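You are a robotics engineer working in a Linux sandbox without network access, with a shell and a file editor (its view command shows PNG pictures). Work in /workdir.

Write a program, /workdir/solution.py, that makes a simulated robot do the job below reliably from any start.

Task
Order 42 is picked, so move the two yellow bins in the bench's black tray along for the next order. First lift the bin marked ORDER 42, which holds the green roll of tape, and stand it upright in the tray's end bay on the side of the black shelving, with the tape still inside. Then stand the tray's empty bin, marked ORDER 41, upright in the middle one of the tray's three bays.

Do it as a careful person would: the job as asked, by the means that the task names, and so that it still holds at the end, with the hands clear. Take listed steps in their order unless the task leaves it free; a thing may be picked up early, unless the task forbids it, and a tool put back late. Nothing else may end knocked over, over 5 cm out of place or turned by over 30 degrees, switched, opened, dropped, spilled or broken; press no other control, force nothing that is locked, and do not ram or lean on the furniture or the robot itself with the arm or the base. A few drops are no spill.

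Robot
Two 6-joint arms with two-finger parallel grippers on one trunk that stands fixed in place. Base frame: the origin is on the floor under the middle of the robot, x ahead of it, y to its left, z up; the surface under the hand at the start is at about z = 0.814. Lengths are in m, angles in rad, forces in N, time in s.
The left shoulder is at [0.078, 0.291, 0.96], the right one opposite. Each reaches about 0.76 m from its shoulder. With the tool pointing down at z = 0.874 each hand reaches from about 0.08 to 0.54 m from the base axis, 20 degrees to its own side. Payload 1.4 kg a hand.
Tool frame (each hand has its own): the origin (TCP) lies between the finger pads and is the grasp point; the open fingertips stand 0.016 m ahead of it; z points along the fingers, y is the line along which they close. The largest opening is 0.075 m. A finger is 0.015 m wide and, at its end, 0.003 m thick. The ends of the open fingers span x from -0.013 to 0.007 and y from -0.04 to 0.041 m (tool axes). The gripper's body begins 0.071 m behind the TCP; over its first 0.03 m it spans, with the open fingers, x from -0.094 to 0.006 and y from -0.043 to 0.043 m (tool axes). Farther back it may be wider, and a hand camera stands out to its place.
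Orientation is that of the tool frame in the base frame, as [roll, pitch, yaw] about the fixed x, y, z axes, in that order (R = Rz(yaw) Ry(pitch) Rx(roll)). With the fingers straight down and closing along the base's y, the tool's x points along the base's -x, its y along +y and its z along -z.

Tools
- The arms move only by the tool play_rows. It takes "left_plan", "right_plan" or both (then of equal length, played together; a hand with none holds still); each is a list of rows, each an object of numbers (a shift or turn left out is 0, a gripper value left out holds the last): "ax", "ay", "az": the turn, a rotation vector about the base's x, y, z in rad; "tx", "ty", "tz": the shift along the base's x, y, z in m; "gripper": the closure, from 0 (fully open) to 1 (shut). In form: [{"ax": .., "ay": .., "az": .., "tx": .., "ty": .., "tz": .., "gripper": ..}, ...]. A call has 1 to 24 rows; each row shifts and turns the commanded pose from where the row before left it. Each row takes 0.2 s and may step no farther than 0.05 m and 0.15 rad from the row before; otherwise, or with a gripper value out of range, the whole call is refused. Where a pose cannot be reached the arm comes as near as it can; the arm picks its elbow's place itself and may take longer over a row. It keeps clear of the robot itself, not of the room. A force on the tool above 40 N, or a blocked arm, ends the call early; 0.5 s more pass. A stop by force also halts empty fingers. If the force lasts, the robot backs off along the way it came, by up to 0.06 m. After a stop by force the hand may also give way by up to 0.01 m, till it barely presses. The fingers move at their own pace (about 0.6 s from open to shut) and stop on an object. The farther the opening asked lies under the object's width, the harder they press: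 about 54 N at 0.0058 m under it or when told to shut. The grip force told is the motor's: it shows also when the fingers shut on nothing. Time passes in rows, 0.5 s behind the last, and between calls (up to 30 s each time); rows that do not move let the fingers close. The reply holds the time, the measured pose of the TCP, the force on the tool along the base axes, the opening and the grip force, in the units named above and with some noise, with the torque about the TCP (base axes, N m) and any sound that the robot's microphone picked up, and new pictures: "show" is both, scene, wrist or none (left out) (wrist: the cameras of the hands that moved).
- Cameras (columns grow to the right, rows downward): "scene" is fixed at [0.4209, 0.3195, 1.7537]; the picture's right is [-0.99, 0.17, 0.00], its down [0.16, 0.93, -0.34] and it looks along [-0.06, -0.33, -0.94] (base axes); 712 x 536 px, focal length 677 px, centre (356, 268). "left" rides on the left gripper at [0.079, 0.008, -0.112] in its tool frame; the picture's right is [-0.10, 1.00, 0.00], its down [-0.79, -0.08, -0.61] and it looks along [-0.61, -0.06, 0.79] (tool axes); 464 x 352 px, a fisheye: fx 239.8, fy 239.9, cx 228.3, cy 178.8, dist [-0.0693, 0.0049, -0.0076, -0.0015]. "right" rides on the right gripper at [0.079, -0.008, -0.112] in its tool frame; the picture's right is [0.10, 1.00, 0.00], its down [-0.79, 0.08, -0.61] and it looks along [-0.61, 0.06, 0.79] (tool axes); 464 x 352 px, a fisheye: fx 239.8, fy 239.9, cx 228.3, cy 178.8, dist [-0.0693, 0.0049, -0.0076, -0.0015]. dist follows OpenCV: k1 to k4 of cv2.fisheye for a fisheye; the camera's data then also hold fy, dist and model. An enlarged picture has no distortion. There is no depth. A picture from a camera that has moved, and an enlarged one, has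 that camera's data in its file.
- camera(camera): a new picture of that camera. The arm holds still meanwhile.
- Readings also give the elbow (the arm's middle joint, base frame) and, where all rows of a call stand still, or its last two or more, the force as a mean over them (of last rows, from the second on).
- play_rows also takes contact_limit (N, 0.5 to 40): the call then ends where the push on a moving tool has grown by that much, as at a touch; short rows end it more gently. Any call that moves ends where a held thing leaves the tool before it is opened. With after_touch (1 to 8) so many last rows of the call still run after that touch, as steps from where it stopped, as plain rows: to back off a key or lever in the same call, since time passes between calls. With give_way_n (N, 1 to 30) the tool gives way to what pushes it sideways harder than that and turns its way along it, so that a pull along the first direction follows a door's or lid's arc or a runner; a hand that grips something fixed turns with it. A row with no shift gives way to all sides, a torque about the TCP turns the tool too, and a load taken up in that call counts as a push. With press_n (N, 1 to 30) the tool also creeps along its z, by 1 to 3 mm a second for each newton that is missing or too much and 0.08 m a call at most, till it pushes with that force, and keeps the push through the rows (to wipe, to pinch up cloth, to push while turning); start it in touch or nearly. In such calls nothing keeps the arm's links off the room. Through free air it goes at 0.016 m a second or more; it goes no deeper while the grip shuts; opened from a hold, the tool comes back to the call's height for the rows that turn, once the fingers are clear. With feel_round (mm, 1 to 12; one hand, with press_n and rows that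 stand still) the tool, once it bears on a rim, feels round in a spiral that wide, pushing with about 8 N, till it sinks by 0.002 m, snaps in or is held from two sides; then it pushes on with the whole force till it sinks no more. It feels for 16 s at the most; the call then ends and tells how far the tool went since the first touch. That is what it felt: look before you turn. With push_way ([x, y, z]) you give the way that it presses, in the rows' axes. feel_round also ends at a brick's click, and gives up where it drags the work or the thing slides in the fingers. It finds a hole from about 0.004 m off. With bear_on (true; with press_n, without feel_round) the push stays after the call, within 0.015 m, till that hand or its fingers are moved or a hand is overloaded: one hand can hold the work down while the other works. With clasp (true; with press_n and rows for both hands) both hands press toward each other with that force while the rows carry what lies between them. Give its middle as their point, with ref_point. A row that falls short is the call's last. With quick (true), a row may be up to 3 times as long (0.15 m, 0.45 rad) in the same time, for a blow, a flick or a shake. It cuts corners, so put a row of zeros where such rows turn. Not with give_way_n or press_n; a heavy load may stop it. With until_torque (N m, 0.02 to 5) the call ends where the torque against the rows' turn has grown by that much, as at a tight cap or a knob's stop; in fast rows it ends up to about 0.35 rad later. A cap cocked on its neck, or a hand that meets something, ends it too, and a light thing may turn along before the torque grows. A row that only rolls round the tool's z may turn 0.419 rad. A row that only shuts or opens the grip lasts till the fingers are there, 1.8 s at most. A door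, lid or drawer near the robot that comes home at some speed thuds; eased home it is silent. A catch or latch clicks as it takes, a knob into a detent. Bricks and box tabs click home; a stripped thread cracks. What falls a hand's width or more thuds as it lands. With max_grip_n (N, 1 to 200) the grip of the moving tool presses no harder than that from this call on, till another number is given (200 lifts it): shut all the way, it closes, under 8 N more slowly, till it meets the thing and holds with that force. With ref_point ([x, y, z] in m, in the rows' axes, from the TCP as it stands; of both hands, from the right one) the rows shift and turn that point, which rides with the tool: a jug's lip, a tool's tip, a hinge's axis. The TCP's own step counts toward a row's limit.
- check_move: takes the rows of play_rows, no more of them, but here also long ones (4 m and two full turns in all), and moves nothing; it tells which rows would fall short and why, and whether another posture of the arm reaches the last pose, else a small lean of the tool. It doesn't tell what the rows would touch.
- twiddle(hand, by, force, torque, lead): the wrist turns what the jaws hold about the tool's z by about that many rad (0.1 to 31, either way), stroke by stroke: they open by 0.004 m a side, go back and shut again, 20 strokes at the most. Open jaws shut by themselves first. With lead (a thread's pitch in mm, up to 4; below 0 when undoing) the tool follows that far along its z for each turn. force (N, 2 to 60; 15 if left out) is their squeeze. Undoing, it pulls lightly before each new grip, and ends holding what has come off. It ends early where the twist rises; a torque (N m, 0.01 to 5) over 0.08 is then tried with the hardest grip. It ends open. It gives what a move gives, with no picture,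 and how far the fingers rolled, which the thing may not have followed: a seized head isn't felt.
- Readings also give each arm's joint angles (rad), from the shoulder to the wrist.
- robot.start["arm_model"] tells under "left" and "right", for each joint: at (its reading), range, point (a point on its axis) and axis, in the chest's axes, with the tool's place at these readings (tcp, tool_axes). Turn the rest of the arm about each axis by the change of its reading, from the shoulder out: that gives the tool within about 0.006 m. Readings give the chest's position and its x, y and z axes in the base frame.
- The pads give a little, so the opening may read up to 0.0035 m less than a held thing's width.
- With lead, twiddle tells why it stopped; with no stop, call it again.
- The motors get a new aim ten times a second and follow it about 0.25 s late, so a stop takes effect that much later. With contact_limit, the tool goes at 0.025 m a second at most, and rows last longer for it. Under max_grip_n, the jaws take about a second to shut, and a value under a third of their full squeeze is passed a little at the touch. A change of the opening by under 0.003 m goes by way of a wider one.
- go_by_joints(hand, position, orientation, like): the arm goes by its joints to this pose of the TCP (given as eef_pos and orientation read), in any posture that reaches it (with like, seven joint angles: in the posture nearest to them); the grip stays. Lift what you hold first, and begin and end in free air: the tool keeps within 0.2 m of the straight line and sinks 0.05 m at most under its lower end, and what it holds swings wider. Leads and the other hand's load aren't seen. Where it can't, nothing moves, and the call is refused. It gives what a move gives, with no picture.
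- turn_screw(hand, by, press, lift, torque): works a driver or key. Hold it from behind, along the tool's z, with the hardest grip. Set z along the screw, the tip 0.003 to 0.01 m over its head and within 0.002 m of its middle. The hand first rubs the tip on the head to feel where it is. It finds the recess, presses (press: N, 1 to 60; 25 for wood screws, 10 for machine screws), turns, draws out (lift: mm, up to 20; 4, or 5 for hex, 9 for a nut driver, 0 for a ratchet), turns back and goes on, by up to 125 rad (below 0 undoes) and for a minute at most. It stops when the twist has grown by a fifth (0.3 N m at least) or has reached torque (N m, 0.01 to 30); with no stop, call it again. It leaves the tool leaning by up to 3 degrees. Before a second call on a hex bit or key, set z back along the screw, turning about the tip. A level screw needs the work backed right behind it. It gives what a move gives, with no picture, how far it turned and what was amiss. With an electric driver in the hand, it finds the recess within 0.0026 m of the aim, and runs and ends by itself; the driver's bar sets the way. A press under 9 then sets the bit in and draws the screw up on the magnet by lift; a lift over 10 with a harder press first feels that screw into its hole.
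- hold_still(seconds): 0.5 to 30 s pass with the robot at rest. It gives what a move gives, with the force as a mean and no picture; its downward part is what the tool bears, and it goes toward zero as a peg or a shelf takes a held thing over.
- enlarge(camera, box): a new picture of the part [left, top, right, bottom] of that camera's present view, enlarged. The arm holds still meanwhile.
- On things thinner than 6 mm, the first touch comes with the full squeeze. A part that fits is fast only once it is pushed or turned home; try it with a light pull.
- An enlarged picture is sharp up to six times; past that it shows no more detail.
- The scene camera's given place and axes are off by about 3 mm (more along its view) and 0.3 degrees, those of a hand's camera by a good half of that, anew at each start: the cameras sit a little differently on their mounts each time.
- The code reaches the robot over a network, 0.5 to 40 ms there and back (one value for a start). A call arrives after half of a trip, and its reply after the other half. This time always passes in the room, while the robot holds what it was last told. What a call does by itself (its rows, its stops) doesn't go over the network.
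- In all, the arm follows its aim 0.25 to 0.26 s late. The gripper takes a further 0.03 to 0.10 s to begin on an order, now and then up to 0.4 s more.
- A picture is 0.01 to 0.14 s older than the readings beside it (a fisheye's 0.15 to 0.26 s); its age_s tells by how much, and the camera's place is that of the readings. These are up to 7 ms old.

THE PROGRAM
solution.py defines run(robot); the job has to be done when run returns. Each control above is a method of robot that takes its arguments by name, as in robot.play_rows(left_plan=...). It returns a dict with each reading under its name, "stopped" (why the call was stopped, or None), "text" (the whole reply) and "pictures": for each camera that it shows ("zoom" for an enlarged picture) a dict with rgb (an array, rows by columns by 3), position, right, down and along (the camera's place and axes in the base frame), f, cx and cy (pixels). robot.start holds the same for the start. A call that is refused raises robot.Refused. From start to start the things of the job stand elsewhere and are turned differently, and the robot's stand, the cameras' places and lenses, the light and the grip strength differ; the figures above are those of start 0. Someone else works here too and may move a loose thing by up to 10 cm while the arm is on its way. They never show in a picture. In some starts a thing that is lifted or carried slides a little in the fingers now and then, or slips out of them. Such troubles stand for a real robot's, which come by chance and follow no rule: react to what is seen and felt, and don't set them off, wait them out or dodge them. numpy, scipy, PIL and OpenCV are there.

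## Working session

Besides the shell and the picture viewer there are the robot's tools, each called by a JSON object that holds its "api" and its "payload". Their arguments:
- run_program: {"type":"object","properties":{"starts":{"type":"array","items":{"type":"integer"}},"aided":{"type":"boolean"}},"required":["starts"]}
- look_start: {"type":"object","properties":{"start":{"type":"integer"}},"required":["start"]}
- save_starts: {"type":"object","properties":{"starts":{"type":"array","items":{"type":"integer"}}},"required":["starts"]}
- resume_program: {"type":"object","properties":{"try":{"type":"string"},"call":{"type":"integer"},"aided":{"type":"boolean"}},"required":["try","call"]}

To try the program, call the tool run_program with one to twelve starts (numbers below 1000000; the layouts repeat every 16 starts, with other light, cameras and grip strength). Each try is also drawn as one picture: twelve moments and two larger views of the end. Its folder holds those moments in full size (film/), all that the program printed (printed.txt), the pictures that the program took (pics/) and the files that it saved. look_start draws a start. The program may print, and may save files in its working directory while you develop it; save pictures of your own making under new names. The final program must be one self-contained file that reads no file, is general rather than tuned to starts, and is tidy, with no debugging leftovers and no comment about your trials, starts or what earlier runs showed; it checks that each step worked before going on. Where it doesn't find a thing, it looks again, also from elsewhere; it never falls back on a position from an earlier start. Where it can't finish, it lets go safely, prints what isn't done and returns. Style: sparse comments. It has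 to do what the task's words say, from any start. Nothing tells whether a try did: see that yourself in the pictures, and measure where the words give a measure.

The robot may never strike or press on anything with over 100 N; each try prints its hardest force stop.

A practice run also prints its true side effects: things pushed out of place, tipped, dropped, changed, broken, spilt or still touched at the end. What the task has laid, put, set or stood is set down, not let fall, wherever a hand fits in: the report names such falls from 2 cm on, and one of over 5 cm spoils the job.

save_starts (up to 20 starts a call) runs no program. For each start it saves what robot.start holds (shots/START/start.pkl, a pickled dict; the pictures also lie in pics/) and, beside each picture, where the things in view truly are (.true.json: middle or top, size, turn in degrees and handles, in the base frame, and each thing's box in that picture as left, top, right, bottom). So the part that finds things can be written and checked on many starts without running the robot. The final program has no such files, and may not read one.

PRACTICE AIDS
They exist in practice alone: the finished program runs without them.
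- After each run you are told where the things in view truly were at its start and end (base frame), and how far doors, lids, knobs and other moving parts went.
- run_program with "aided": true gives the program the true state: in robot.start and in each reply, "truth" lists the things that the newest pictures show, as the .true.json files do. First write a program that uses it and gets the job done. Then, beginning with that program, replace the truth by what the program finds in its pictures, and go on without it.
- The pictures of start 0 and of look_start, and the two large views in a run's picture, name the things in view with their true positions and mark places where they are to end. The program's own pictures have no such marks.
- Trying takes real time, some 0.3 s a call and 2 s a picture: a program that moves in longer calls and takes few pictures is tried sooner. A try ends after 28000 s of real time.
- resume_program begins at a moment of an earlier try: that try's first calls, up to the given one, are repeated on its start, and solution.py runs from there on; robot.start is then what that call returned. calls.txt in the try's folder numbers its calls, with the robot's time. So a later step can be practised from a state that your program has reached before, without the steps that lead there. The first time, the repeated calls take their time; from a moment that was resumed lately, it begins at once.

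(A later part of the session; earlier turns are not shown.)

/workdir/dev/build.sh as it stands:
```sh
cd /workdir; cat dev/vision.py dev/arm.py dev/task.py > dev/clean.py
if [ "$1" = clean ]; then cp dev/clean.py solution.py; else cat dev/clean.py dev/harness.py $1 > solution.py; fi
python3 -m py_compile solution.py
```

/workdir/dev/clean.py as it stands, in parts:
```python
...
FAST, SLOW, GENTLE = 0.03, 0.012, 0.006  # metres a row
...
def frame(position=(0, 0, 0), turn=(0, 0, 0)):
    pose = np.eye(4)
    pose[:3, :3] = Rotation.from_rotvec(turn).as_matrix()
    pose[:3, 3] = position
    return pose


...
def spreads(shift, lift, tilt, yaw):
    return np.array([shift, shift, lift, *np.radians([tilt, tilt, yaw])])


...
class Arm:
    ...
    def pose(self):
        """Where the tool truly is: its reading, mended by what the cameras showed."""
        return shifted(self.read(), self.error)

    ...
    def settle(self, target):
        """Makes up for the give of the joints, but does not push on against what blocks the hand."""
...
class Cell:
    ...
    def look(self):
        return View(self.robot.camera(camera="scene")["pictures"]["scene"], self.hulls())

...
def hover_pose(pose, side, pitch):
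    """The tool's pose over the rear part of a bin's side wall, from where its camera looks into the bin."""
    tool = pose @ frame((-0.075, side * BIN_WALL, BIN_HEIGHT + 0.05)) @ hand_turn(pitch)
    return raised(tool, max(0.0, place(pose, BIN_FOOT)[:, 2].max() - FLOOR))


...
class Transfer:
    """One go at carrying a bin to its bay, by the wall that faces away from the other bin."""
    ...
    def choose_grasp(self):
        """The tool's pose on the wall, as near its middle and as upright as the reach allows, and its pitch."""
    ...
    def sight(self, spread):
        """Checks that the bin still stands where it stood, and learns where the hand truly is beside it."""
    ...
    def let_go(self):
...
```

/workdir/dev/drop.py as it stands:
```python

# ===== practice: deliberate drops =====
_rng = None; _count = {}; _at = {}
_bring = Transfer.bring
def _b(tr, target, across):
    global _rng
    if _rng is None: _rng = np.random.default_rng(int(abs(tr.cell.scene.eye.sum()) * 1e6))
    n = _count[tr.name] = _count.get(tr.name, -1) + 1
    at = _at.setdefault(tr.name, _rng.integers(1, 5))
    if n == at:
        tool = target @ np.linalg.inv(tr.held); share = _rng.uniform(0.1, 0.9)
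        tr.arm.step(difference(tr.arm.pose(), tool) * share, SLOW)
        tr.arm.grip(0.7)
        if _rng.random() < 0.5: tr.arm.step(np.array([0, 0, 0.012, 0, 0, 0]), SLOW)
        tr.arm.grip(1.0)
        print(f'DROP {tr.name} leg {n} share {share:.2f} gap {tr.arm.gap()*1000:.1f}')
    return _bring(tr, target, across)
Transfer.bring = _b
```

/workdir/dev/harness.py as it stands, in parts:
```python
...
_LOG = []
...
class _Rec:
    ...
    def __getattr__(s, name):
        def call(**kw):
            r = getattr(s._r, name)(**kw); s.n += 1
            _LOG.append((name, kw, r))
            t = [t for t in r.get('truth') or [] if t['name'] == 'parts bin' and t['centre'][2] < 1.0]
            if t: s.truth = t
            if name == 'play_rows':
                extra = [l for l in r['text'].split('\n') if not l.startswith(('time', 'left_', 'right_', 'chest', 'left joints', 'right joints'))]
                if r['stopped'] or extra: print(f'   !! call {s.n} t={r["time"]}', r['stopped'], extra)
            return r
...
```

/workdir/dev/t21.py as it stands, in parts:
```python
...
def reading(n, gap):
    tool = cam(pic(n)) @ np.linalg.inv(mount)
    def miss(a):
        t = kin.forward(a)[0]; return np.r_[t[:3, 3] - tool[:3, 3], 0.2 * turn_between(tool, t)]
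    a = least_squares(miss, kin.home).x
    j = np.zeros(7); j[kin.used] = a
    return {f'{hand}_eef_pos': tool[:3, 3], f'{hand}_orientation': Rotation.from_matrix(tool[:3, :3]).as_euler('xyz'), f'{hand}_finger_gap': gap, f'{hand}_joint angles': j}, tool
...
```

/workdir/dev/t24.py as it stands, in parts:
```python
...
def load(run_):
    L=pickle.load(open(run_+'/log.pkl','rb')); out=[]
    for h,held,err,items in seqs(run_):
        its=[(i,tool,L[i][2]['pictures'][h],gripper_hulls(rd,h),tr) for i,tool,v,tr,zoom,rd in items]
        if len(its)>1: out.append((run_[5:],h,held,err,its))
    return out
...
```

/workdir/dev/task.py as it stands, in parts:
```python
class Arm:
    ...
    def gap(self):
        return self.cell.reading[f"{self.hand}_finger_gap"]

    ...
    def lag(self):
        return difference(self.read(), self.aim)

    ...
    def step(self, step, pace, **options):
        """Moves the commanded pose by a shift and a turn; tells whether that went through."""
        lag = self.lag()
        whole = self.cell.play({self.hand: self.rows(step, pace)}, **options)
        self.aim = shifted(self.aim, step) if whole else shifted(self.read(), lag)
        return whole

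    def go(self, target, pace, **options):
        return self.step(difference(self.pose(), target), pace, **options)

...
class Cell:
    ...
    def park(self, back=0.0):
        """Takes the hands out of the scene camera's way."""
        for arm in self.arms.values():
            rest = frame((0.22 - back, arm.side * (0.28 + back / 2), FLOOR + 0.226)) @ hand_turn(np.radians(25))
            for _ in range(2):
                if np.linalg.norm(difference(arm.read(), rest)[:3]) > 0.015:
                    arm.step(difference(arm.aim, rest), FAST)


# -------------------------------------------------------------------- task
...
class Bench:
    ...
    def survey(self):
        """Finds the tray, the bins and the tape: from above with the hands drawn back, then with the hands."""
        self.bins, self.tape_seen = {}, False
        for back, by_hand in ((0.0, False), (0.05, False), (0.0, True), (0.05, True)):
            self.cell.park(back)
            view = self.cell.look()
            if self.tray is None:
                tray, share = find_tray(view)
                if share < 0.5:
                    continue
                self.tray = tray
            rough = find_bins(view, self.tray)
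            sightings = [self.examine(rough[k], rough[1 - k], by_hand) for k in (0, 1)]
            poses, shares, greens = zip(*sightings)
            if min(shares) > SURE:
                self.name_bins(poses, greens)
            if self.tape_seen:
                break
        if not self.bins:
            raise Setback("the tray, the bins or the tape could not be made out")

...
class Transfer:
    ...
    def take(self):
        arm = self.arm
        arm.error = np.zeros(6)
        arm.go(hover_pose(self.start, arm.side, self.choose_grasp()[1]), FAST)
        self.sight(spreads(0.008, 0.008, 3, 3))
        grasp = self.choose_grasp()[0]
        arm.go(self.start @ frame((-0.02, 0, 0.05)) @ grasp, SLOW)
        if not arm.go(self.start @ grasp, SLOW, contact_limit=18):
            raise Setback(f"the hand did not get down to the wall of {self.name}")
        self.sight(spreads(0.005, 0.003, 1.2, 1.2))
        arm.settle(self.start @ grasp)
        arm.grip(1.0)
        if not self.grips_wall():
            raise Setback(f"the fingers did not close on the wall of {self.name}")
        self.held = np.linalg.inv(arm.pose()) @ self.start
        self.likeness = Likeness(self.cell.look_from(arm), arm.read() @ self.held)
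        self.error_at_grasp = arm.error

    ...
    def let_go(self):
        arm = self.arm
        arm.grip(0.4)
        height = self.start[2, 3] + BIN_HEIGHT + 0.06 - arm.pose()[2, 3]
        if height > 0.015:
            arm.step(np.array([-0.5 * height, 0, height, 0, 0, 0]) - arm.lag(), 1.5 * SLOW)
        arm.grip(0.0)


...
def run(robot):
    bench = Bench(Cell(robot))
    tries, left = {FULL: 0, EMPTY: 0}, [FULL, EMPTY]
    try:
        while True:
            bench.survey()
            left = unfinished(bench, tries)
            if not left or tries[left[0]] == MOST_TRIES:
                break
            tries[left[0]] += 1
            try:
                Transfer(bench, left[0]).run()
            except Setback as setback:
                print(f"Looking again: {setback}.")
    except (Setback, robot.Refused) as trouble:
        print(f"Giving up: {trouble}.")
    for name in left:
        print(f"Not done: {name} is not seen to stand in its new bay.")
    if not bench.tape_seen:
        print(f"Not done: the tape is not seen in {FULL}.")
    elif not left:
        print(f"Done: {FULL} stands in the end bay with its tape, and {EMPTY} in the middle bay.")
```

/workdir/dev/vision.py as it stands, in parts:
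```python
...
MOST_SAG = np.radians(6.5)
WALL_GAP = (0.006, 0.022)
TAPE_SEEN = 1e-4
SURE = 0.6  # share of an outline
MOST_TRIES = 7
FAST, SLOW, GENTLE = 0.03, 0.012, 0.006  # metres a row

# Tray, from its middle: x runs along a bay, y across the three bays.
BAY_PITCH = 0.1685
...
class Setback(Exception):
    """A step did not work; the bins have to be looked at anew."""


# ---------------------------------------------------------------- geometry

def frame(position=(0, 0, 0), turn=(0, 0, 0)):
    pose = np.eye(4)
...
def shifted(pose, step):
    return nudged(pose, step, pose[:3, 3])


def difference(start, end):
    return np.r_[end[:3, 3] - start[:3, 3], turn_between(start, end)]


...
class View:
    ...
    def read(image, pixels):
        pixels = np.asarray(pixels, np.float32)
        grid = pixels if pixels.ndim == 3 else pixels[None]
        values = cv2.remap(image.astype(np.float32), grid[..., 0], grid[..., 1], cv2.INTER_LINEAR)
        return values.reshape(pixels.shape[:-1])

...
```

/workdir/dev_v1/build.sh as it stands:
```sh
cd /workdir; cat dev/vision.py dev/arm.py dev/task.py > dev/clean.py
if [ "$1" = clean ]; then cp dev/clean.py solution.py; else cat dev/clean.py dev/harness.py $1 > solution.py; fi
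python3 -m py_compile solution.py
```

```bash
cd /workdir; cp -r dev dev_v4 2>/dev/null; python3 - <<'E'
import re
p='dev/task.py'; s=open(p).read()
s=s.replace('''        if not arm.go(self.start @ grasp, SLOW, contact_limit=18):
            raise Setback(f"the hand did not get down to the wall of {self.name}")
''','''        arm.go(self.start @ grasp, SLOW, contact_limit=18)
        if self.cell.reading["stopped"]:
            raise Setback(f"the hand was stopped on its way down to {self.name}")
''')
s=s.replace('''        arm = self.arm
        arm.grip(0.4)
        height = self.start''','''        arm = self.arm
        for _ in range(4):
            arm.grip(0.4)
            if arm.gap() > WALL_GAP[1]:
                break
            # Shut fingertips fit into the groove of the rim, where opening only wedges them.
            arm.grip(1.0)
            arm.step(np.array([0, 0, 0.01, 0, 0, 0]) - arm.lag(), GENTLE)
        else:
            raise DeadEnd("the fingers do not open")
        height = self.start''')
s=s.replace('''raise Setback("the tray, the bins or the tape could not be made out")''','''raise DeadEnd("the tray, the bins or the tape could not be made out")''')
s=s.replace("except (Setback, robot.Refused) as trouble","except (DeadEnd, robot.Refused) as trouble")
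open(p,'w').write(s)
p='dev/vision.py'; s=open(p).read()
s=s.replace('''    """A step did not work; the bins have to be looked at anew."""
''','''    """A step did not work; the bins have to be looked at anew."""


class DeadEnd(Exception):
    """The job cannot go on."""
''')
open(p,'w').write(s)
E
cat > solution.py <<'E'
import numpy as np
def run(robot):
    def say(tag, r):
        z = robot.camera(camera="scene")
        T=[t for t in z.get('truth') or [] if t['name']=='parts bin' and t['centre'][2]<1 and t['centre'][1]<0]
        print(tag, r['time'], r['right_eef_pos'], r['right_finger_gap'], r['right_grasp_force'], r['stopped'], [(t['centre'], t['tilt']) for t in T])
    def grip(c):
        r = robot.play_rows(right_plan=[{"gripper": c}, {"tz": 0.0}]); say(f'grip {c}', r); return r
    for _ in range(4):
        r = grip(0.4)
        if r['right_finger_gap'] > 0.022: break
        robot.camera(camera="right")
        grip(1.0)
        say('lift', robot.play_rows(right_plan=[{"tz": 0.0025}, {"tz": 0.005}, {"tz": 0.0025}, {"tz": 0.0}]))
    say('up', robot.play_rows(right_plan=[{"tz": 0.01, "tx": -0.005}]*5+[{"tz": 0.0}]))
    grip(0.0)
E
```

```text
(no output)
```

{"api": "resume_program", "payload": {"try": "024_start4111", "call": 36, "aided": true}}

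```text
start 4111: the program ran to its end; ended at 43 s after 6 calls; force stops 0; side effects: none; picture: runs/025_start4111/film.png
truly, at the start (base frame, m): parts bin middle [0.529, -0.034, 0.877], turned -89.0 degrees; right tray bay top [0.483, -0.206, 0.814], turned -90.0 degrees; parts bin middle [0.531, 0.133, 0.877], turned -90.0 degrees; middle tray bay top [0.483, -0.038, 0.814], turned -90.0 degrees; insulating tape middle [0.516, -0.034, 0.827], turned -90.0 degrees
truly, at the end (base frame, m): parts bin middle [0.485, -0.145, 0.889], turned -90.0 degrees; right tray bay top [0.483, -0.206, 0.814], turned -90.0 degrees; parts bin middle [0.531, 0.133, 0.877], turned -90.0 degrees; middle tray bay top [0.483, -0.038, 0.814], turned -90.0 degrees; insulating tape middle [0.472, -0.14, 0.839], turned -90.0 degrees; clamp lever middle [0.88, -0.308, 0.93], turned to 0.0 degrees (shut 0.0, open 75.0)
truly, parts that move: clamp lever turns from 0 (shut) to 75 (open) degrees: 0 at the start, 0 to 0 on the way, 0 at the end; tablet holder slides from 0 (shut) to 60 (open) mm: -0 at the start, -0 to -0 on the way, -0 at the end
grip 0.4 39.8 [0.4805, -0.2233, 0.9528] 0.0447 0.1 None [([0.485, -0.145, 0.889], 11)]
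up 41.5 [0.4534, -0.2256, 0.9951] 0.0447 0.0 None [([0.485, -0.145, 0.889], 11)]
grip 0.0 42.6 [0.4536, -0.2256, 0.9969] 0.0745 0.1 None [([0.485, -0.145, 0.889], 11)]
```

```bash
cd /workdir; cat > dev/jam.py <<'E'

# ===== practice: shut fingertips into the groove =====
def _jam(tr):
    arm = tr.arm; arm.error = np.zeros(6)
    arm.go(hover_pose(tr.start, arm.side, tr.choose_grasp()[1]), FAST)
    tr.sight(spreads(0.008, 0.008, 3, 3))
    grasp = tr.choose_grasp()[0]
    for dy in (0, 0.0015, -0.0015, 0.003, -0.003):
        over = tr.start @ frame((0, dy, 0.055)) @ grasp
        arm.go(over, SLOW); arm.settle(over); arm.grip(1.0)
        arm.go(tr.start @ frame((0, dy, 0.022)) @ grasp, GENTLE, contact_limit=8)
        print('JAM try', dy, 'z', round(arm.pose()[2, 3], 4), 'lag', arm.lag()[:3].round(4))
        n = len(_LOG); tr.let_go()
        gaps = [r[f'{arm.hand}_finger_gap'] for _, _, r in _LOG[n:]]
        tr.cell.look()
        print('JAM gaps', gaps, [(t['centre'], t['tilt']) for t in tr.cell.robot.truth])
    raise DeadEnd('test over')
Transfer.run = _jam
E
sh dev/build.sh dev/jam.py
```

```text
(no output)
```

{"api": "run_program", "payload": {"starts": [4111,4104,4102], "aided": true}}

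```text
start 4111: the program ran to its end; ended at 60 s after 52 calls; force stops 0; side effects: none; picture: runs/026_start4111/film.png
truly, at the start (base frame, m): parts bin middle [0.529, -0.034, 0.877], turned -89.0 degrees; right tray bay top [0.483, -0.206, 0.814], turned -90.0 degrees; parts bin middle [0.531, 0.133, 0.877], turned -90.0 degrees; middle tray bay top [0.483, -0.038, 0.814], turned -90.0 degrees; insulating tape middle [0.516, -0.034, 0.827], turned -90.0 degrees
truly, at the end (base frame, m): parts bin middle [0.529, -0.034, 0.877], turned -89.0 degrees; right tray bay top [0.483, -0.206, 0.814], turned -90.0 degrees; parts bin middle [0.531, 0.133, 0.877], turned -90.0 degrees; middle tray bay top [0.483, -0.038, 0.814], turned -90.0 degrees; insulating tape middle [0.516, -0.034, 0.827], turned -90.0 degrees; clamp lever middle [0.88, -0.308, 0.93], turned to 0.0 degrees (shut 0.0, open 75.0); rugged tablet middle [0.914, -0.248, 1.021], turned -90.0 degrees; tablet holder middle [0.924, -0.249, 0.912], slid to -0.0 (shut 0.0, open 0.06)
truly, parts that move: clamp lever turns from 0 (shut) to 75 (open) degrees: 0 at the start, 0 to 0 on the way, 0 at the end; tablet holder slides from 0 (shut) to 60 (open) mm: -0 at the start, -0 to -0 on the way, -0 at the end
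   !! call 14 t=16.7 stopped in row 2 (right hand): the force on the tool changed by as much as was asked; the commanded pose now lies on the row's line, as far along as 
JAM try 0 z 0.9644 lag [ 0.0007 -0.002   0.0063]
JAM gaps [0.0445, 0.0445, 0.0745] [([0.529, -0.034, 0.877], 0), ([0.531, 0.133, 0.877], 0)]
   !! call 22 t=25.9 stopped in row 2 (right hand): the force on the tool changed by as much as was asked; the commanded pose now lies on the row's line, as far along as 
JAM try 0.0015 z 0.971 lag [ 0.0016 -0.002  -0.0019]
JAM gaps [0.0451, 0.0451, 0.0747] [([0.529, -0.034, 0.877], 0), ([0.531, 0.133, 0.877], 0)]
   !! call 30 t=36.2 stopped in row 2 (right hand): the force on the tool changed by as much as was asked; the commanded pose now lies on the row's line, as far along as 
JAM try -0.0015 z 0.9682 lag [ 0.0007 -0.0027  0.0028]
JAM gaps [0.045, 0.045, 0.075] [([0.529, -0.034, 0.877], 0), ([0.531, 0.133, 0.877], 0)]
   !! call 38 t=44.8 stopped in row 2 (right hand): the force on the tool changed by as much as was asked; the commanded pose now lies on the row's line, as far along as 
JAM try 0.003 z 0.9717 lag [ 0.0004 -0.002  -0.0012]
JAM gaps [0.0456, 0.0456, 0.0749] [([0.529, -0.034, 0.877], 0), ([0.531, 0.133, 0.877], 0)]
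   !! call 48 t=56.1 stopped in row 2 (right hand): the force on the tool changed by as much as was asked; the commanded pose now lies on the row's line, as far along as 
JAM try -0.003 z 0.9733 lag [-0.0006 -0.0023 -0.0003]
JAM gaps [0.0454, 0.0454, 0.0751] [([0.529, -0.034, 0.877], 0), ([0.531, 0.133, 0.877], 0)]
Giving up: test over.
Not done: ORDER 42 is not seen to stand in its new bay.
Not done: ORDER 41 is not seen to stand in its new bay.

start 4104: the program ran to its end; ended at 59 s after 51 calls; force stops 0; side effects: none; picture: runs/026_start4104/film.png
truly, at the start (base frame, m): parts bin middle [0.506, 0.016, 0.877], turned -89.0 degrees; right tray bay top [0.533, -0.156, 0.814], turned -90.0 degrees; parts bin middle [0.508, 0.183, 0.877], turned -90.0 degrees; middle tray bay top [0.533, 0.012, 0.814], turned -90.0 degrees; insulating tape middle [0.492, 0.016, 0.827], turned -90.0 degrees
truly, at the end (base frame, m): parts bin middle [0.506, 0.016, 0.877], turned -89.0 degrees; right tray bay top [0.533, -0.156, 0.814], turned -90.0 degrees; parts bin middle [0.508, 0.183, 0.877], turned -90.0 degrees; middle tray bay top [0.533, 0.012, 0.814], turned -90.0 degrees; insulating tape middle [0.492, 0.016, 0.827], turned -90.0 degrees
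   !! call 11 t=13.3 stopped in row 2 (right hand): the force on the tool changed by as much as was asked; the commanded pose now lies on the row's line, as far along as 
JAM try 0 z 0.9738 lag [ 0.0008 -0.0011 -0.0036]
JAM gaps [0.0455, 0.0455, 0.0752] [([0.506, 0.016, 0.877], 0), ([0.508, 0.183, 0.877], 0)]
   !! call 20 t=23.3 stopped in row 2 (right hand): the force on the tool changed by as much as was asked; the commanded pose now lies on the row's line, as far along as 
JAM try 0.0015 z 0.9724 lag [ 0.     -0.0023  0.0028]
JAM gaps [0.0444, 0.0444, 0.0744] [([0.506, 0.016, 0.877], 0), ([0.508, 0.183, 0.877], 0)]
   !! call 28 t=32.4 stopped in row 3 (right hand): the force on the tool changed by as much as was asked; the commanded pose now lies on the row's line, as far along as 
JAM try -0.0015 z 0.9685 lag [ 0.0012 -0.0014 -0.0018]
JAM gaps [0.0446, 0.0446, 0.0748] [([0.506, 0.016, 0.877], 0), ([0.508, 0.183, 0.877], 0)]
   !! call 38 t=44.4 stopped in row 2 (right hand): the force on the tool changed by as much as was asked; the commanded pose now lies on the row's line, as far along as 
JAM try 0.003 z 0.978 lag [-0.0004 -0.0017 -0.0063]
JAM gaps [0.0453, 0.0453, 0.0749] [([0.506, 0.016, 0.877], 0), ([0.508, 0.183, 0.877], 0)]
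   !! call 47 t=54.8 stopped in row 2 (right hand): the force on the tool changed by as much as was asked; the commanded pose now lies on the row's line, as far along as 
JAM try -0.003 z 0.9691 lag [ 0.     -0.0015 -0.0002]
JAM gaps [0.0451, 0.0451, 0.0751] [([0.506, 0.016, 0.877], 0), ([0.508, 0.183, 0.877], 0)]
Giving up: test over.
Not done: ORDER 42 is not seen to stand in its new bay.
Not done: ORDER 41 is not seen to stand in its new bay.

start 4102: the program ran to its end; ended at 85 s after 40 calls; force stops 0; side effects: yellow bin is still touched; picture: runs/026_start4102/film.png
truly, at the start (base frame, m): parts bin middle [0.526, 0.066, 0.877], turned -89.0 degrees; right tray bay top [0.483, -0.106, 0.814], turned -90.0 degrees; parts bin middle [0.527, 0.233, 0.877], turned -90.0 degrees; middle tray bay top [0.483, 0.062, 0.814], turned -90.0 degrees; insulating tape middle [0.512, 0.066, 0.827], turned -90.0 degrees
truly, at the end (base frame, m): parts bin middle [0.523, 0.054, 0.884], turned -86.0 degrees; right tray bay top [0.483, -0.106, 0.814], turned -90.0 degrees; parts bin middle [0.527, 0.233, 0.877], turned -90.0 degrees; middle tray bay top [0.483, 0.062, 0.814], turned -90.0 degrees; insulating tape middle [0.509, 0.057, 0.835], turned -87.0 degrees; clamp lever middle [0.88, -0.208, 0.93], turned to 0.0 degrees (shut 0.0, open 75.0); tablet holder middle [0.924, -0.149, 0.912], slid to -0.0 (shut 0.0, open 0.06); rugged tablet middle [0.914, -0.148, 1.021], turned -90.0 degrees
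truly, parts that move: clamp lever turns from 0 (shut) to 75 (open) degrees: 0 at the start, 0 to 0 on the way, 0 at the end; tablet holder slides from 0 (shut) to 60 (open) mm: -0 at the start, -0 to -0 on the way, -0 at the end
(right hand): the force on the tool changed by as much as was asked; the commanded pose now lies on the row's line, as far along as 
JAM try 0 z 0.9591 lag [0.0009 0.0002 0.0075]
   !! call 14 t=16.6 None ['right hand out of reach, approached as far as the arm can: row 3 (row 3: joint 4 at its end (1 is at the shoulder); short by 0.007 m and 0.0 r
JAM gaps [0.0449, 0.0449, 0.0748] [([0.526, 0.066, 0.877], 0), ([0.527, 0.233, 0.877], 0)]
   !! call 17 t=18.8 None ["right hand out of reach, approached as far as the arm can: row 2 (row 2: the arm can't take that pose from this posture; short by 0.01 m and 0
   !! call 18 t=19.7 None ["right hand out of reach, approached as far as the arm can: row 2 (row 2: the arm can't take that pose from this posture; short by 0.01 m and 0
   !! call 20 t=23.0 stopped in row 6 (right hand): the force on the tool changed by as much as was asked; the commanded pose now lies on the row's line, as far along as 
JAM try 0.0015 z 0.9615 lag [-0.0002 -0.0001  0.0075]
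   !! call 22 t=25.6 None ["right hand out of reach, approached as far as the arm can: row 3 (row 3: the arm can't take that pose from this posture; short by 0.012 m and 
JAM gaps [0.0451, 0.0451, 0.0745] [([0.526, 0.066, 0.877], 0), ([0.527, 0.233, 0.877], 0)]
   !! call 25 t=27.7 None ["right hand out of reach, approached as far as the arm can: row 2 (row 2: the arm can't take that pose from this posture; short by 0.011 m and 
   !! call 26 t=28.4 None ["right hand out of reach, approached as far as the arm can: row 1 (row 1: the arm can't take that pose from this posture; short by 0.004 m and 
JAM try -0.0015 z 0.9505 lag [ 0.0063 -0.0025 -0.0043]
   !! call 31 t=47.2 None ["right hand out of reach, approached as far as the arm can: row 3 (row 3: the arm can't take that pose from this posture; short by 0.006 m and 
   !! call 34 t=59.6 None ["right hand out of reach, approached as far as the arm can: row 2 (row 2: the arm can't take that pose from this posture; short by 0.006 m and 
   !! call 37 t=72.4 None ["right hand out of reach, approached as far as the arm can: row 3 (row 3: the arm can't take that pose from this posture; short by 0.005 m and 
   !! call 40 t=85.0 None ["right hand out of reach, approached as far as the arm can: row 3 (row 3: the arm can't take that pose from this posture; short by 0.006 m and 
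Giving up: the fingers do not open.
Not done: ORDER 42 is not seen to stand in its new bay.
Not done: ORDER 41 is not seen to stand in its new bay.
```

```bash
cd /workdir; python3 - <<'E'
import pickle,numpy as np
L=pickle.load(open('runs/026_start4102/log.pkl','rb'))
for i in range(24,len(L)):
    n,kw,r=L[i]
    if n!='play_rows': continue
    rows=kw['right_plan']; s=np.array([sum(x.get(k,0) for x in rows) for k in ('tx','ty','tz')])
    T=[t for t in r.get('truth') or [] if t['name']=='parts bin' and t['centre'][2]<1 and t['centre'][1]<0.15]
    print(i,r['time'],rows[0].get('gripper'),(s*1000).round(),r['right_eef_pos'],r['right_orientation'],r['right_finger_gap'],r['right_grasp_force'],r['right_force'],[(t['centre'],t['tilt']) for t in T])
E
```

```text
25 27.7 None [ 28.   2. -11.] [0.4938, -0.0025, 0.9807] [3.105, 0.461, 3.096] 0.0745 0.0 [-1.3, -0.6, 0.7] [([0.526, 0.066, 0.877], 0)]
26 28.4 None [20.  2. -6.] [0.4953, -0.0025, 0.9794] [3.105, 0.461, 3.095] 0.0745 0.1 [-1.8, 0.4, 1.5] [([0.526, 0.066, 0.877], 0)]
27 29.8 1.0 [0. 0. 0.] [0.4954, -0.0025, 0.9795] [3.105, 0.461, 3.095] 0.0002 37.0 [-0.8, 0.1, 0.7] [([0.526, 0.066, 0.877], 0)]
28 32.5 None [ 24.   2. -39.] [0.5124, 0.0023, 0.953] [3.103, 0.469, 3.106] 0.0002 36.4 [-3.1, -0.5, 4.8] [([0.526, 0.066, 0.877], 0)]
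29 40.3 0.4 [0. 0. 0.] [0.5156, -0.0011, 0.9525] [3.112, 0.477, 3.108] 0.0002 0.1 [-5.5, -2.5, 4.1] [([0.529, 0.064, 0.879], 2)]
30 46.0 1.0 [0. 0. 0.] [0.5158, -0.0025, 0.9528] [3.115, 0.48, 3.106] 0.0002 0.1 [-5.1, -3.0, 2.4] [([0.529, 0.063, 0.88], 2)]
31 47.2 None [-3. -2. 14.] [0.5161, -0.0035, 0.9532] [3.119, 0.478, 3.107] 0.0002 0.1 [-3.4, -2.4, 2.4] [([0.529, 0.062, 0.881], 3)]
32 52.9 0.4 [0. 0. 0.] [0.5167, -0.0052, 0.9529] [3.126, 0.478, 3.105] 0.0002 0.0 [-1.2, -1.1, 2.8] [([0.529, 0.061, 0.881], 3)]
33 58.6 1.0 [0. 0. 0.] [0.5164, -0.0061, 0.9531] [3.128, 0.478, 3.105] 0.0002 0.0 [-3.1, 0.0, 2.7] [([0.529, 0.061, 0.882], 4)]
34 59.6 None [-3. -5. 14.] [0.5165, -0.0065, 0.9533] [3.128, 0.478, 3.105] 0.0002 0.0 [-1.1, -0.3, 1.6] [([0.529, 0.06, 0.882], 4)]
35 65.5 0.4 [0. 0. 0.] [0.5168, -0.0083, 0.953] [3.131, 0.482, 3.103] 0.0002 0.1 [-7.5, -5.3, -1.8] [([0.529, 0.059, 0.882], 4)]
36 71.3 1.0 [0. 0. 0.] [0.5164, -0.0092, 0.9532] [3.14, 0.483, 3.11] 0.0002 0.0 [-2.6, -2.6, 1.7] [([0.529, 0.058, 0.883], 5)]
37 72.4 None [-3. -8. 14.] [0.5166, -0.0102, 0.9535] [-3.14, 0.48, 3.109] 0.0002 0.0 [-2.1, -1.8, -0.5] [([0.528, 0.058, 0.884], 5)]
38 78.2 0.4 [0. 0. 0.] [0.515, -0.0106, 0.9535] [-3.136, 0.48, 3.114] 0.0002 0.0 [2.0, 1.5, 0.7] [([0.527, 0.057, 0.884], 6)]
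39 83.9 1.0 [0. 0. 0.] [0.5156, -0.0115, 0.9534] [-3.136, 0.478, 3.112] 0.0002 0.1 [2.9, 1.6, 1.9] [([0.527, 0.057, 0.884], 6)]
40 85.0 None [-4. -9. 14.] [0.5128, -0.0148, 0.9548] [-3.122, 0.468, 3.115] 0.0002 0.0 [-1.3, -0.8, -1.7] [([0.523, 0.054, 0.884], 5)]
```

View /workdir/runs/026_start4102/film.png

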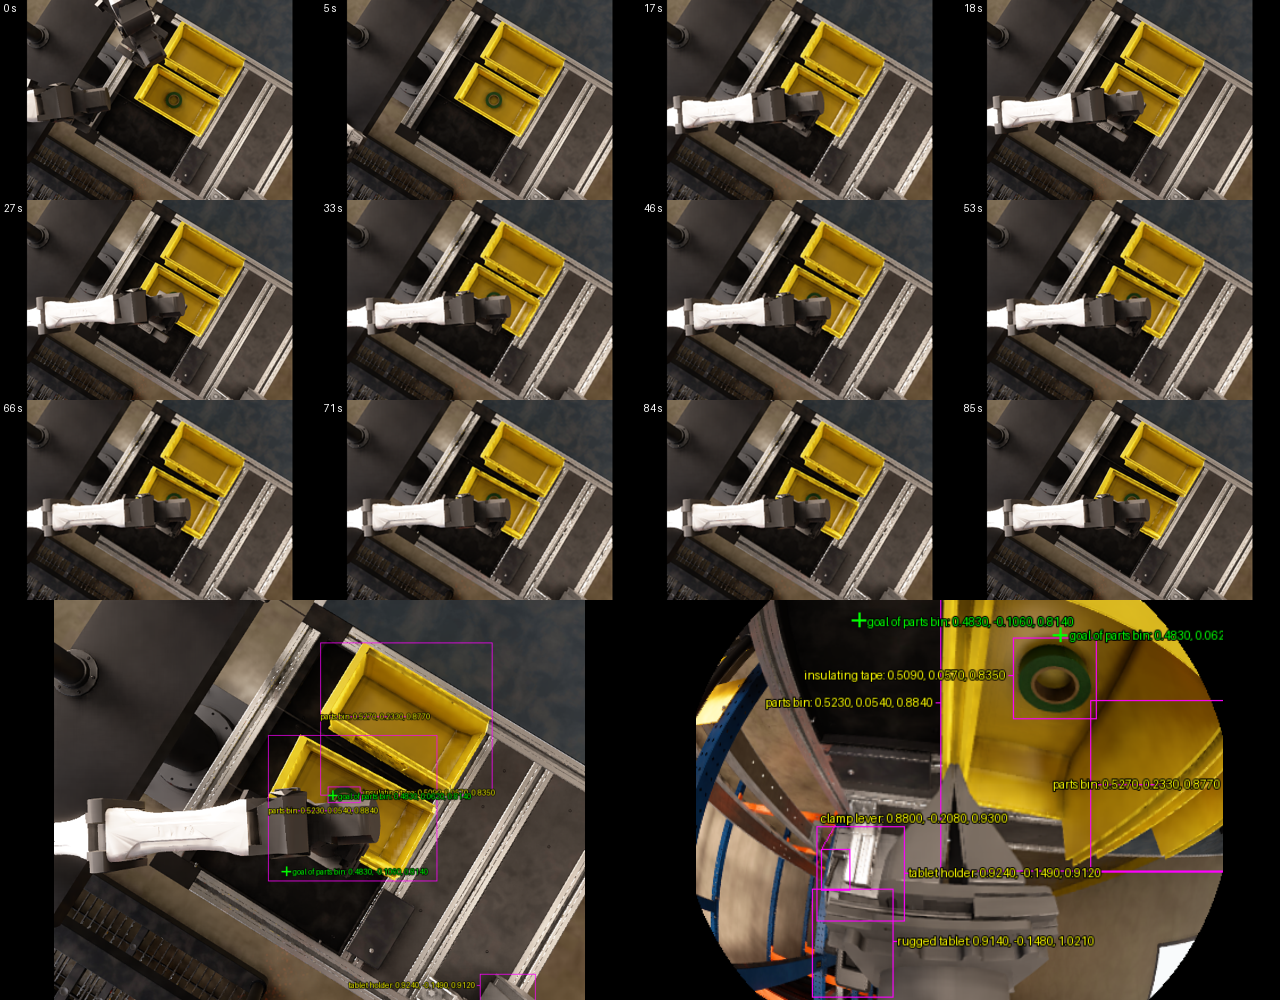

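```bash
cd /workdir; python3 - <<'E'
p='dev/task.py'; s=open(p).read()
a=s.index("        for _ in range(4):\n            arm.grip(0.4)"); b=s.index("        height = self.start[2, 3]")
s=s[:a]+'''        if arm.gap() < SHUT_GAP:
            # Shut fingertips fit into the groove of the rim, where opening would wedge them.
            arm.step(np.array([-0.015, 0, 0.018, 0, 0, 0]) - arm.lag(), GENTLE)
        arm.grip(0.4)
        if arm.gap() < WALL_GAP[1]:
            raise DeadEnd("the fingers do not open")
'''+s[b:]
open(p,'w').write(s)
p='dev/vision.py'; s=open(p).read()
s=s.replace("WALL_GAP = (0.006, 0.022)\n","WALL_GAP = (0.006, 0.022)\nSHUT_GAP = 0.001\n")
open(p,'w').write(s)
E
cat > dev/jam.py <<'E'

# ===== practice: shut fingertips into the groove =====
def _jam(tr):
    arm = tr.arm; arm.error = np.zeros(6)
    arm.go(hover_pose(tr.start, arm.side, tr.choose_grasp()[1]), FAST)
    tr.sight(spreads(0.008, 0.008, 3, 3))
    grasp = tr.choose_grasp()[0]
    for dy in (0, 0.001, -0.001, 0.002, -0.002, 0.003, -0.003):
        over = tr.start @ frame((-0.01, dy, 0.05)) @ grasp
        arm.go(over, SLOW); arm.settle(over); arm.grip(1.0)
        arm.go(tr.start @ frame((0, dy, 0.02)) @ grasp, GENTLE)
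        z = arm.pose()[2, 3] - tr.start[2, 3]; lag = arm.lag()[:3].round(4)
        n = len(_LOG); tr.let_go()
        gaps = [r[f'{arm.hand}_finger_gap'] for _, _, r in _LOG[n:]]
        tr.cell.look()
        print('JAM', dy, 'z', round(z, 4), lag, gaps, [(t['centre'], t['tilt']) for t in tr.cell.robot.truth][:1])
    raise DeadEnd('test over')
Transfer.run = _jam
E
sed -i "s/if r\['stopped'\] or extra: print/if r['stopped'] or (extra and 'out of reach' not in extra[0]): print/" dev/harness.py; sh dev/build.sh dev/jam.py
```

```text
(no output)
```

{"api": "run_program", "payload": {"starts": [4111,4104,4102], "aided": true}}

```text
start 4111: the program ran to its end; ended at 100 s after 73 calls; force stops 0; side effects: none; picture: runs/027_start4111/film.png
truly, at the start (base frame, m): parts bin middle [0.529, -0.034, 0.877], turned -89.0 degrees; right tray bay top [0.483, -0.206, 0.814], turned -90.0 degrees; parts bin middle [0.531, 0.133, 0.877], turned -90.0 degrees; middle tray bay top [0.483, -0.038, 0.814], turned -90.0 degrees; insulating tape middle [0.516, -0.034, 0.827], turned -90.0 degrees
truly, at the end (base frame, m): parts bin middle [0.527, -0.037, 0.877], turned -90.0 degrees; right tray bay top [0.483, -0.206, 0.814], turned -90.0 degrees; parts bin middle [0.531, 0.133, 0.877], turned -90.0 degrees; middle tray bay top [0.483, -0.038, 0.814], turned -90.0 degrees; insulating tape middle [0.514, -0.037, 0.827], turned -91.0 degrees
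truly, parts that move: clamp lever turns from 0 (shut) to 75 (open) degrees: 0 at the start, 0 to 0 on the way, 0 at the end; tablet holder slides from 0 (shut) to 60 (open) mm: -0 at the start, -0 to -0 on the way, -0 at the end
JAM 0 z 0.1396 [ 0.0054 -0.0018 -0.02  ] [0.0002, 0.0447, 0.0447, 0.0742] [([0.529, -0.034, 0.877], 0)]
JAM 0.001 z 0.1395 [ 0.0049 -0.0031 -0.0191] [0.0, 0.0447, 0.0447, 0.0748] [([0.529, -0.035, 0.877], 0)]
JAM -0.001 z 0.1369 [ 0.0043 -0.0015 -0.0182] [0.0, 0.0448, 0.0448, 0.0753] [([0.528, -0.036, 0.877], 0)]
JAM 0.002 z 0.1395 [ 0.0053 -0.0031 -0.0188] [0.0, 0.0456, 0.0456, 0.0748] [([0.528, -0.036, 0.877], 0)]
JAM -0.002 z 0.1392 [ 0.0055 -0.0035 -0.0198] [0.0, 0.0453, 0.0453, 0.0749] [([0.528, -0.037, 0.877], 0)]
JAM 0.003 z 0.1394 [ 0.0052 -0.0023 -0.0203] [0.0, 0.0451, 0.0451, 0.0747] [([0.528, -0.037, 0.877], 0)]
JAM -0.003 z 0.1392 [ 0.0049 -0.0032 -0.0193] [0.0, 0.0446, 0.0446, 0.0742] [([0.527, -0.037, 0.877], 0)]
Giving up: test over.
Not done: ORDER 42 is not seen to stand in its new bay.
Not done: ORDER 41 is not seen to stand in its new bay.

start 4104: the program ran to its end; ended at 103 s after 74 calls; force stops 0; side effects: none; picture: runs/027_start4104/film.png
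truly, at the start (base frame, m): parts bin middle [0.506, 0.016, 0.877], turned -89.0 degrees; right tray bay top [0.533, -0.156, 0.814], turned -90.0 degrees; parts bin middle [0.508, 0.183, 0.877], turned -90.0 degrees; middle tray bay top [0.533, 0.012, 0.814], turned -90.0 degrees; insulating tape middle [0.492, 0.016, 0.827], turned -90.0 degrees
truly, at the end (base frame, m): parts bin middle [0.504, 0.013, 0.877], turned -90.0 degrees; right tray bay top [0.533, -0.156, 0.814], turned -90.0 degrees; parts bin middle [0.508, 0.183, 0.877], turned -90.0 degrees; middle tray bay top [0.533, 0.012, 0.814], turned -90.0 degrees; insulating tape middle [0.49, 0.013, 0.827], turned -91.0 degrees
JAM 0 z 0.1383 [ 0.0062 -0.0027 -0.0156] [0.0, 0.0454, 0.0454, 0.0749] [([0.505, 0.016, 0.877], 0)]
JAM 0.001 z 0.1381 [ 0.0047 -0.0019 -0.02  ] [0.0001, 0.0445, 0.0445, 0.0748] [([0.505, 0.016, 0.877], 0)]
JAM -0.001 z 0.1383 [ 0.0049 -0.001  -0.0202] [0.0002, 0.0448, 0.0448, 0.0749] [([0.505, 0.015, 0.877], 0)]
JAM 0.002 z 0.1383 [ 0.0051 -0.0004 -0.0207] [0.0, 0.0454, 0.0454, 0.075] [([0.505, 0.014, 0.877], 0)]
JAM -0.002 z 0.1382 [ 0.0044 -0.0015 -0.0203] [0.0, 0.0452, 0.0452, 0.075] [([0.504, 0.013, 0.877], 0)]
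JAM 0.003 z 0.1379 [ 0.0054 -0.001  -0.0196] [0.0, 0.0445, 0.0445, 0.0745] [([0.504, 0.013, 0.877], 0)]
JAM -0.003 z 0.1383 [ 0.0046 -0.0004 -0.02  ] [0.0001, 0.0454, 0.0454, 0.0751] [([0.504, 0.013, 0.877], 0)]
Giving up: test over.
Not done: ORDER 42 is not seen to stand in its new bay.
Not done: ORDER 41 is not seen to stand in its new bay.

start 4102: the program ran to its end; ended at 89 s after 69 calls; force stops 1, the hardest at 40 N; side effects: none; picture: runs/027_start4102/film.png
truly, at the start (base frame, m): parts bin middle [0.526, 0.066, 0.877], turned -89.0 degrees; right tray bay top [0.483, -0.106, 0.814], turned -90.0 degrees; parts bin middle [0.527, 0.233, 0.877], turned -90.0 degrees; middle tray bay top [0.483, 0.062, 0.814], turned -90.0 degrees; insulating tape middle [0.512, 0.066, 0.827], turned -90.0 degrees
truly, at the end (base frame, m): parts bin middle [0.529, 0.08, 0.877], turned -90.0 degrees; right tray bay top [0.483, -0.106, 0.814], turned -90.0 degrees; parts bin middle [0.527, 0.233, 0.877], turned -90.0 degrees; middle tray bay top [0.483, 0.062, 0.814], turned -90.0 degrees; insulating tape middle [0.516, 0.08, 0.827], turned -91.0 degrees; clamp lever middle [0.88, -0.208, 0.93], turned to 0.0 degrees (shut 0.0, open 75.0)
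truly, parts that move: clamp lever turns from 0 (shut) to 75 (open) degrees: 0 at the start, 0 to 0 on the way, 0 at the end; tablet holder slides from 0 (shut) to 60 (open) mm: -0 at the start, -0 to -0 on the way, -0 at the end
.0743] [([0.527, 0.07, 0.877], 0)]
JAM 0.001 z 0.1442 [ 0.0057 -0.0007 -0.0188] [0.0, 0.0449, 0.0449, 0.0749] [([0.529, 0.07, 0.877], 0)]
   !! call 30 t=39.1 stopped in row 5 (right hand): the force on the tool passed its limit at 40 N (the readings are from after the stop); the commanded pose is now the m
   !! call 31 t=40.6 None ['stops so far: 1, the hardest at 40 N']
   !! call 32 t=42.0 None ['stops so far: 1, the hardest at 40 N']
   !! call 34 t=44.2 None ['stops so far: 1, the hardest at 40 N']
JAM -0.001 z 0.1469 [-0.002   0.0049  0.0132] [0.0, 0.045, 0.0451, 0.0751] [([0.529, 0.08, 0.877], 0)]
   !! call 38 t=48.0 None ['stops so far: 1, the hardest at 40 N']
   !! call 39 t=50.5 None ['stops so far: 1, the hardest at 40 N']
   !! call 40 t=52.2 None ['stops so far: 1, the hardest at 40 N']
   !! call 41 t=53.6 None ['stops so far: 1, the hardest at 40 N']
   !! call 43 t=56.1 None ['stops so far: 1, the hardest at 40 N']
JAM 0.002 z 0.1237 [0.0001 0.0105 0.0216] [0.0002, 0.0445, 0.0446, 0.0742] [([0.529, 0.08, 0.877], 0)]
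   !! call 47 t=60.0 None ['stops so far: 1, the hardest at 40 N']
   !! call 48 t=62.3 None ['stops so far: 1, the hardest at 40 N']
   !! call 49 t=64.0 None ['stops so far: 1, the hardest at 40 N']
   !! call 50 t=65.4 None ['stops so far: 1, the hardest at 40 N']
   !! call 52 t=67.8 None ['stops so far: 1, the hardest at 40 N']
JAM -0.002 z 0.1225 [-0.0007  0.0184  0.0204] [0.0001, 0.045, 0.0451, 0.0748] [([0.529, 0.08, 0.877], 0)]
   !! call 55 t=70.4 None ['stops so far: 1, the hardest at 40 N']
   !! call 56 t=73.2 None ['stops so far: 1, the hardest at 40 N']
   !! call 57 t=75.1 None ['stops so far: 1, the hardest at 40 N']
   !! call 58 t=76.4 None ['stops so far: 1, the hardest at 40 N']
   !! call 60 t=78.7 None ['stops so far: 1, the hardest at 40 N']
JAM 0.003 z 0.123 [0.0008 0.0205 0.0196] [0.0, 0.0442, 0.0444, 0.0744] [([0.529, 0.08, 0.877], 0)]
   !! call 63 t=81.3 None ['stops so far: 1, the hardest at 40 N']
   !! call 64 t=83.4 None ['stops so far: 1, the hardest at 40 N']
   !! call 65 t=85.1 None ['stops so far: 1, the hardest at 40 N']
   !! call 66 t=86.3 None ['stops so far: 1, the hardest at 40 N']
   !! call 68 t=89.0 None ['stops so far: 1, the hardest at 40 N']
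JAM -0.003 z 0.1248 [-0.0058  0.0181  0.0145] [0.0, 0.0449, 0.0449, 0.0748] [([0.529, 0.08, 0.877], 0)]
Giving up: test over.
Not done: ORDER 42 is not seen to stand in its new bay.
Not done: ORDER 41 is not seen to stand in its new bay.
```

```bash
cd /workdir; python3 - <<'E'
import pickle,glob,re,collections
C=collections.defaultdict(list)
for f in sorted(glob.glob('runs/*/log.pkl')):
    try: L=pickle.load(open(f,'rb'))
    except Exception as e: continue
    for i,l in enumerate(L):
        try: n,kw,r=l
        except: continue
        if n=='play_rows' and r.get('stopped'):
            C[re.sub(r'\d+(\.\d+)?','N',r['stopped']).replace('left','X').replace('right','X')].append((f.split('/')[1],i))
for k,v in C.items(): print(len(v),k,v[:8],'\n')
E
grep -h "slipped" runs/*/printed.txt | sort | uniq -c; grep -l "slipped" runs/*/printed.txt
```

```text
12 stopped in row N (X hand): the force on the tool changed by as much as was asked; the commanded pose now lies on the row's line, as far along as the tool got [('026_start4102', 12), ('026_start4102', 20), ('026_start4104', 11), ('026_start4104', 20), ('026_start4104', 28), ('026_start4104', 38), ('026_start4104', 47), ('026_start4111', 14)] 

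1 stopped in row N (X hand): the force on the tool passed its limit at N N (the readings are from after the stop); the commanded pose is now the measured one [('027_start4102', 30)] 

      4 Looking again: ORDER 41 slipped out of the fingers.
      9 Looking again: ORDER 42 slipped out of the fingers.
runs/011_start16/printed.txt
runs/011_start18/printed.txt
runs/011_start21/printed.txt
runs/011_start29/printed.txt
runs/013_start39/printed.txt
runs/013_start53/printed.txt
runs/020_start3201/printed.txt
runs/024_start4102/printed.txt
runs/024_start4103/printed.txt
runs/024_start4104/printed.txt
runs/024_start4111/printed.txt
```

```bash
cd /workdir; python3 - <<'E'
p='dev/task.py'; s=open(p).read()
s=s.replace('''        self.aim = shifted(self.aim, step) if whole else shifted(self.read(), lag)
        return whole
''','''        if whole:
            self.aim = shifted(self.aim, step)
        else:
            self.aim = self.read() if self.cell.reading["stopped"] else shifted(self.read(), lag)
        return whole
''')
s=s.replace('''                    arm.step(difference(arm.aim, rest), FAST)
''','''                    arm.step(difference(arm.aim, rest), FAST)
                    arm.aim = shifted(arm.read(), np.clip(arm.lag(), -FREE_LAG, FREE_LAG))
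''')
open(p,'w').write(s)
p='dev/vision.py'; s=open(p).read()
s=s.replace("# metres a row\n","# metres a row\nFREE_LAG = np.repeat([0.005, 0.02], 3)  # the most that an empty hand rests off its command\n")
open(p,'w').write(s)
p='dev/drop.py'; s=open(p).read()
s=s.replace("        if _rng.random() < 0.5: tr.arm.step(np.array([0, 0, 0.012, 0, 0, 0]), SLOW)","        if _rng.random() < 0.7: tr.arm.step(np.array([0, 0, 0.014, 0, 0, 0]), SLOW)")
open(p,'w').write(s)
E
sh dev/build.sh dev/drop.py; cat dev/sumr.py
```

```text
import sys,re,numpy as np
for r in sys.argv[1:]:
    T=open(r+'/trace.txt').read().split('\n')
    sv=[l for l in T if l.startswith('survey')]; tk=[l for l in T if l.startswith('take ')]
    si=[[float(x) for x in l.split('gap')[1].split()[1:]] for l in T if l.startswith('sight ')]
    tr=[l for l in T if l.startswith('track ')]
    Ls=[float(l.split(' L')[1].split()[0]) for l in tr]; sh=[float(l.split()[-1]) for l in tr]
    tf=[re.search(r'TRUE.* t(\d+) f(-?\d+)',l) for l in tr]; f=[int(m[2]) for m in tf if m] or [0]; t=[int(m[1]) for m in tf if m] or [0]
    sd=[re.search(r'TRUE.* t(\d+) f(-?\d+)',l) for l in T if l.startswith('set_down')]
    ss=[float(x) for l in sv[::2] for x in re.split('True|False',l)[1].split()[1::2]]
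    print(r[5:],'takes',len(tk),'tracks',len(tr),'sight min',np.min(si,0),'survey min',min(ss),'L',min(Ls),'sh',min(sh),'f',min(f),max(f),'t',max(t),'down',[(int(m[1]),int(m[2])) for m in sd if m],'end',[re.search(r'frame \[(.*?)\|.* (\S+)\]',l).groups() for l in sv[-2:]])
```

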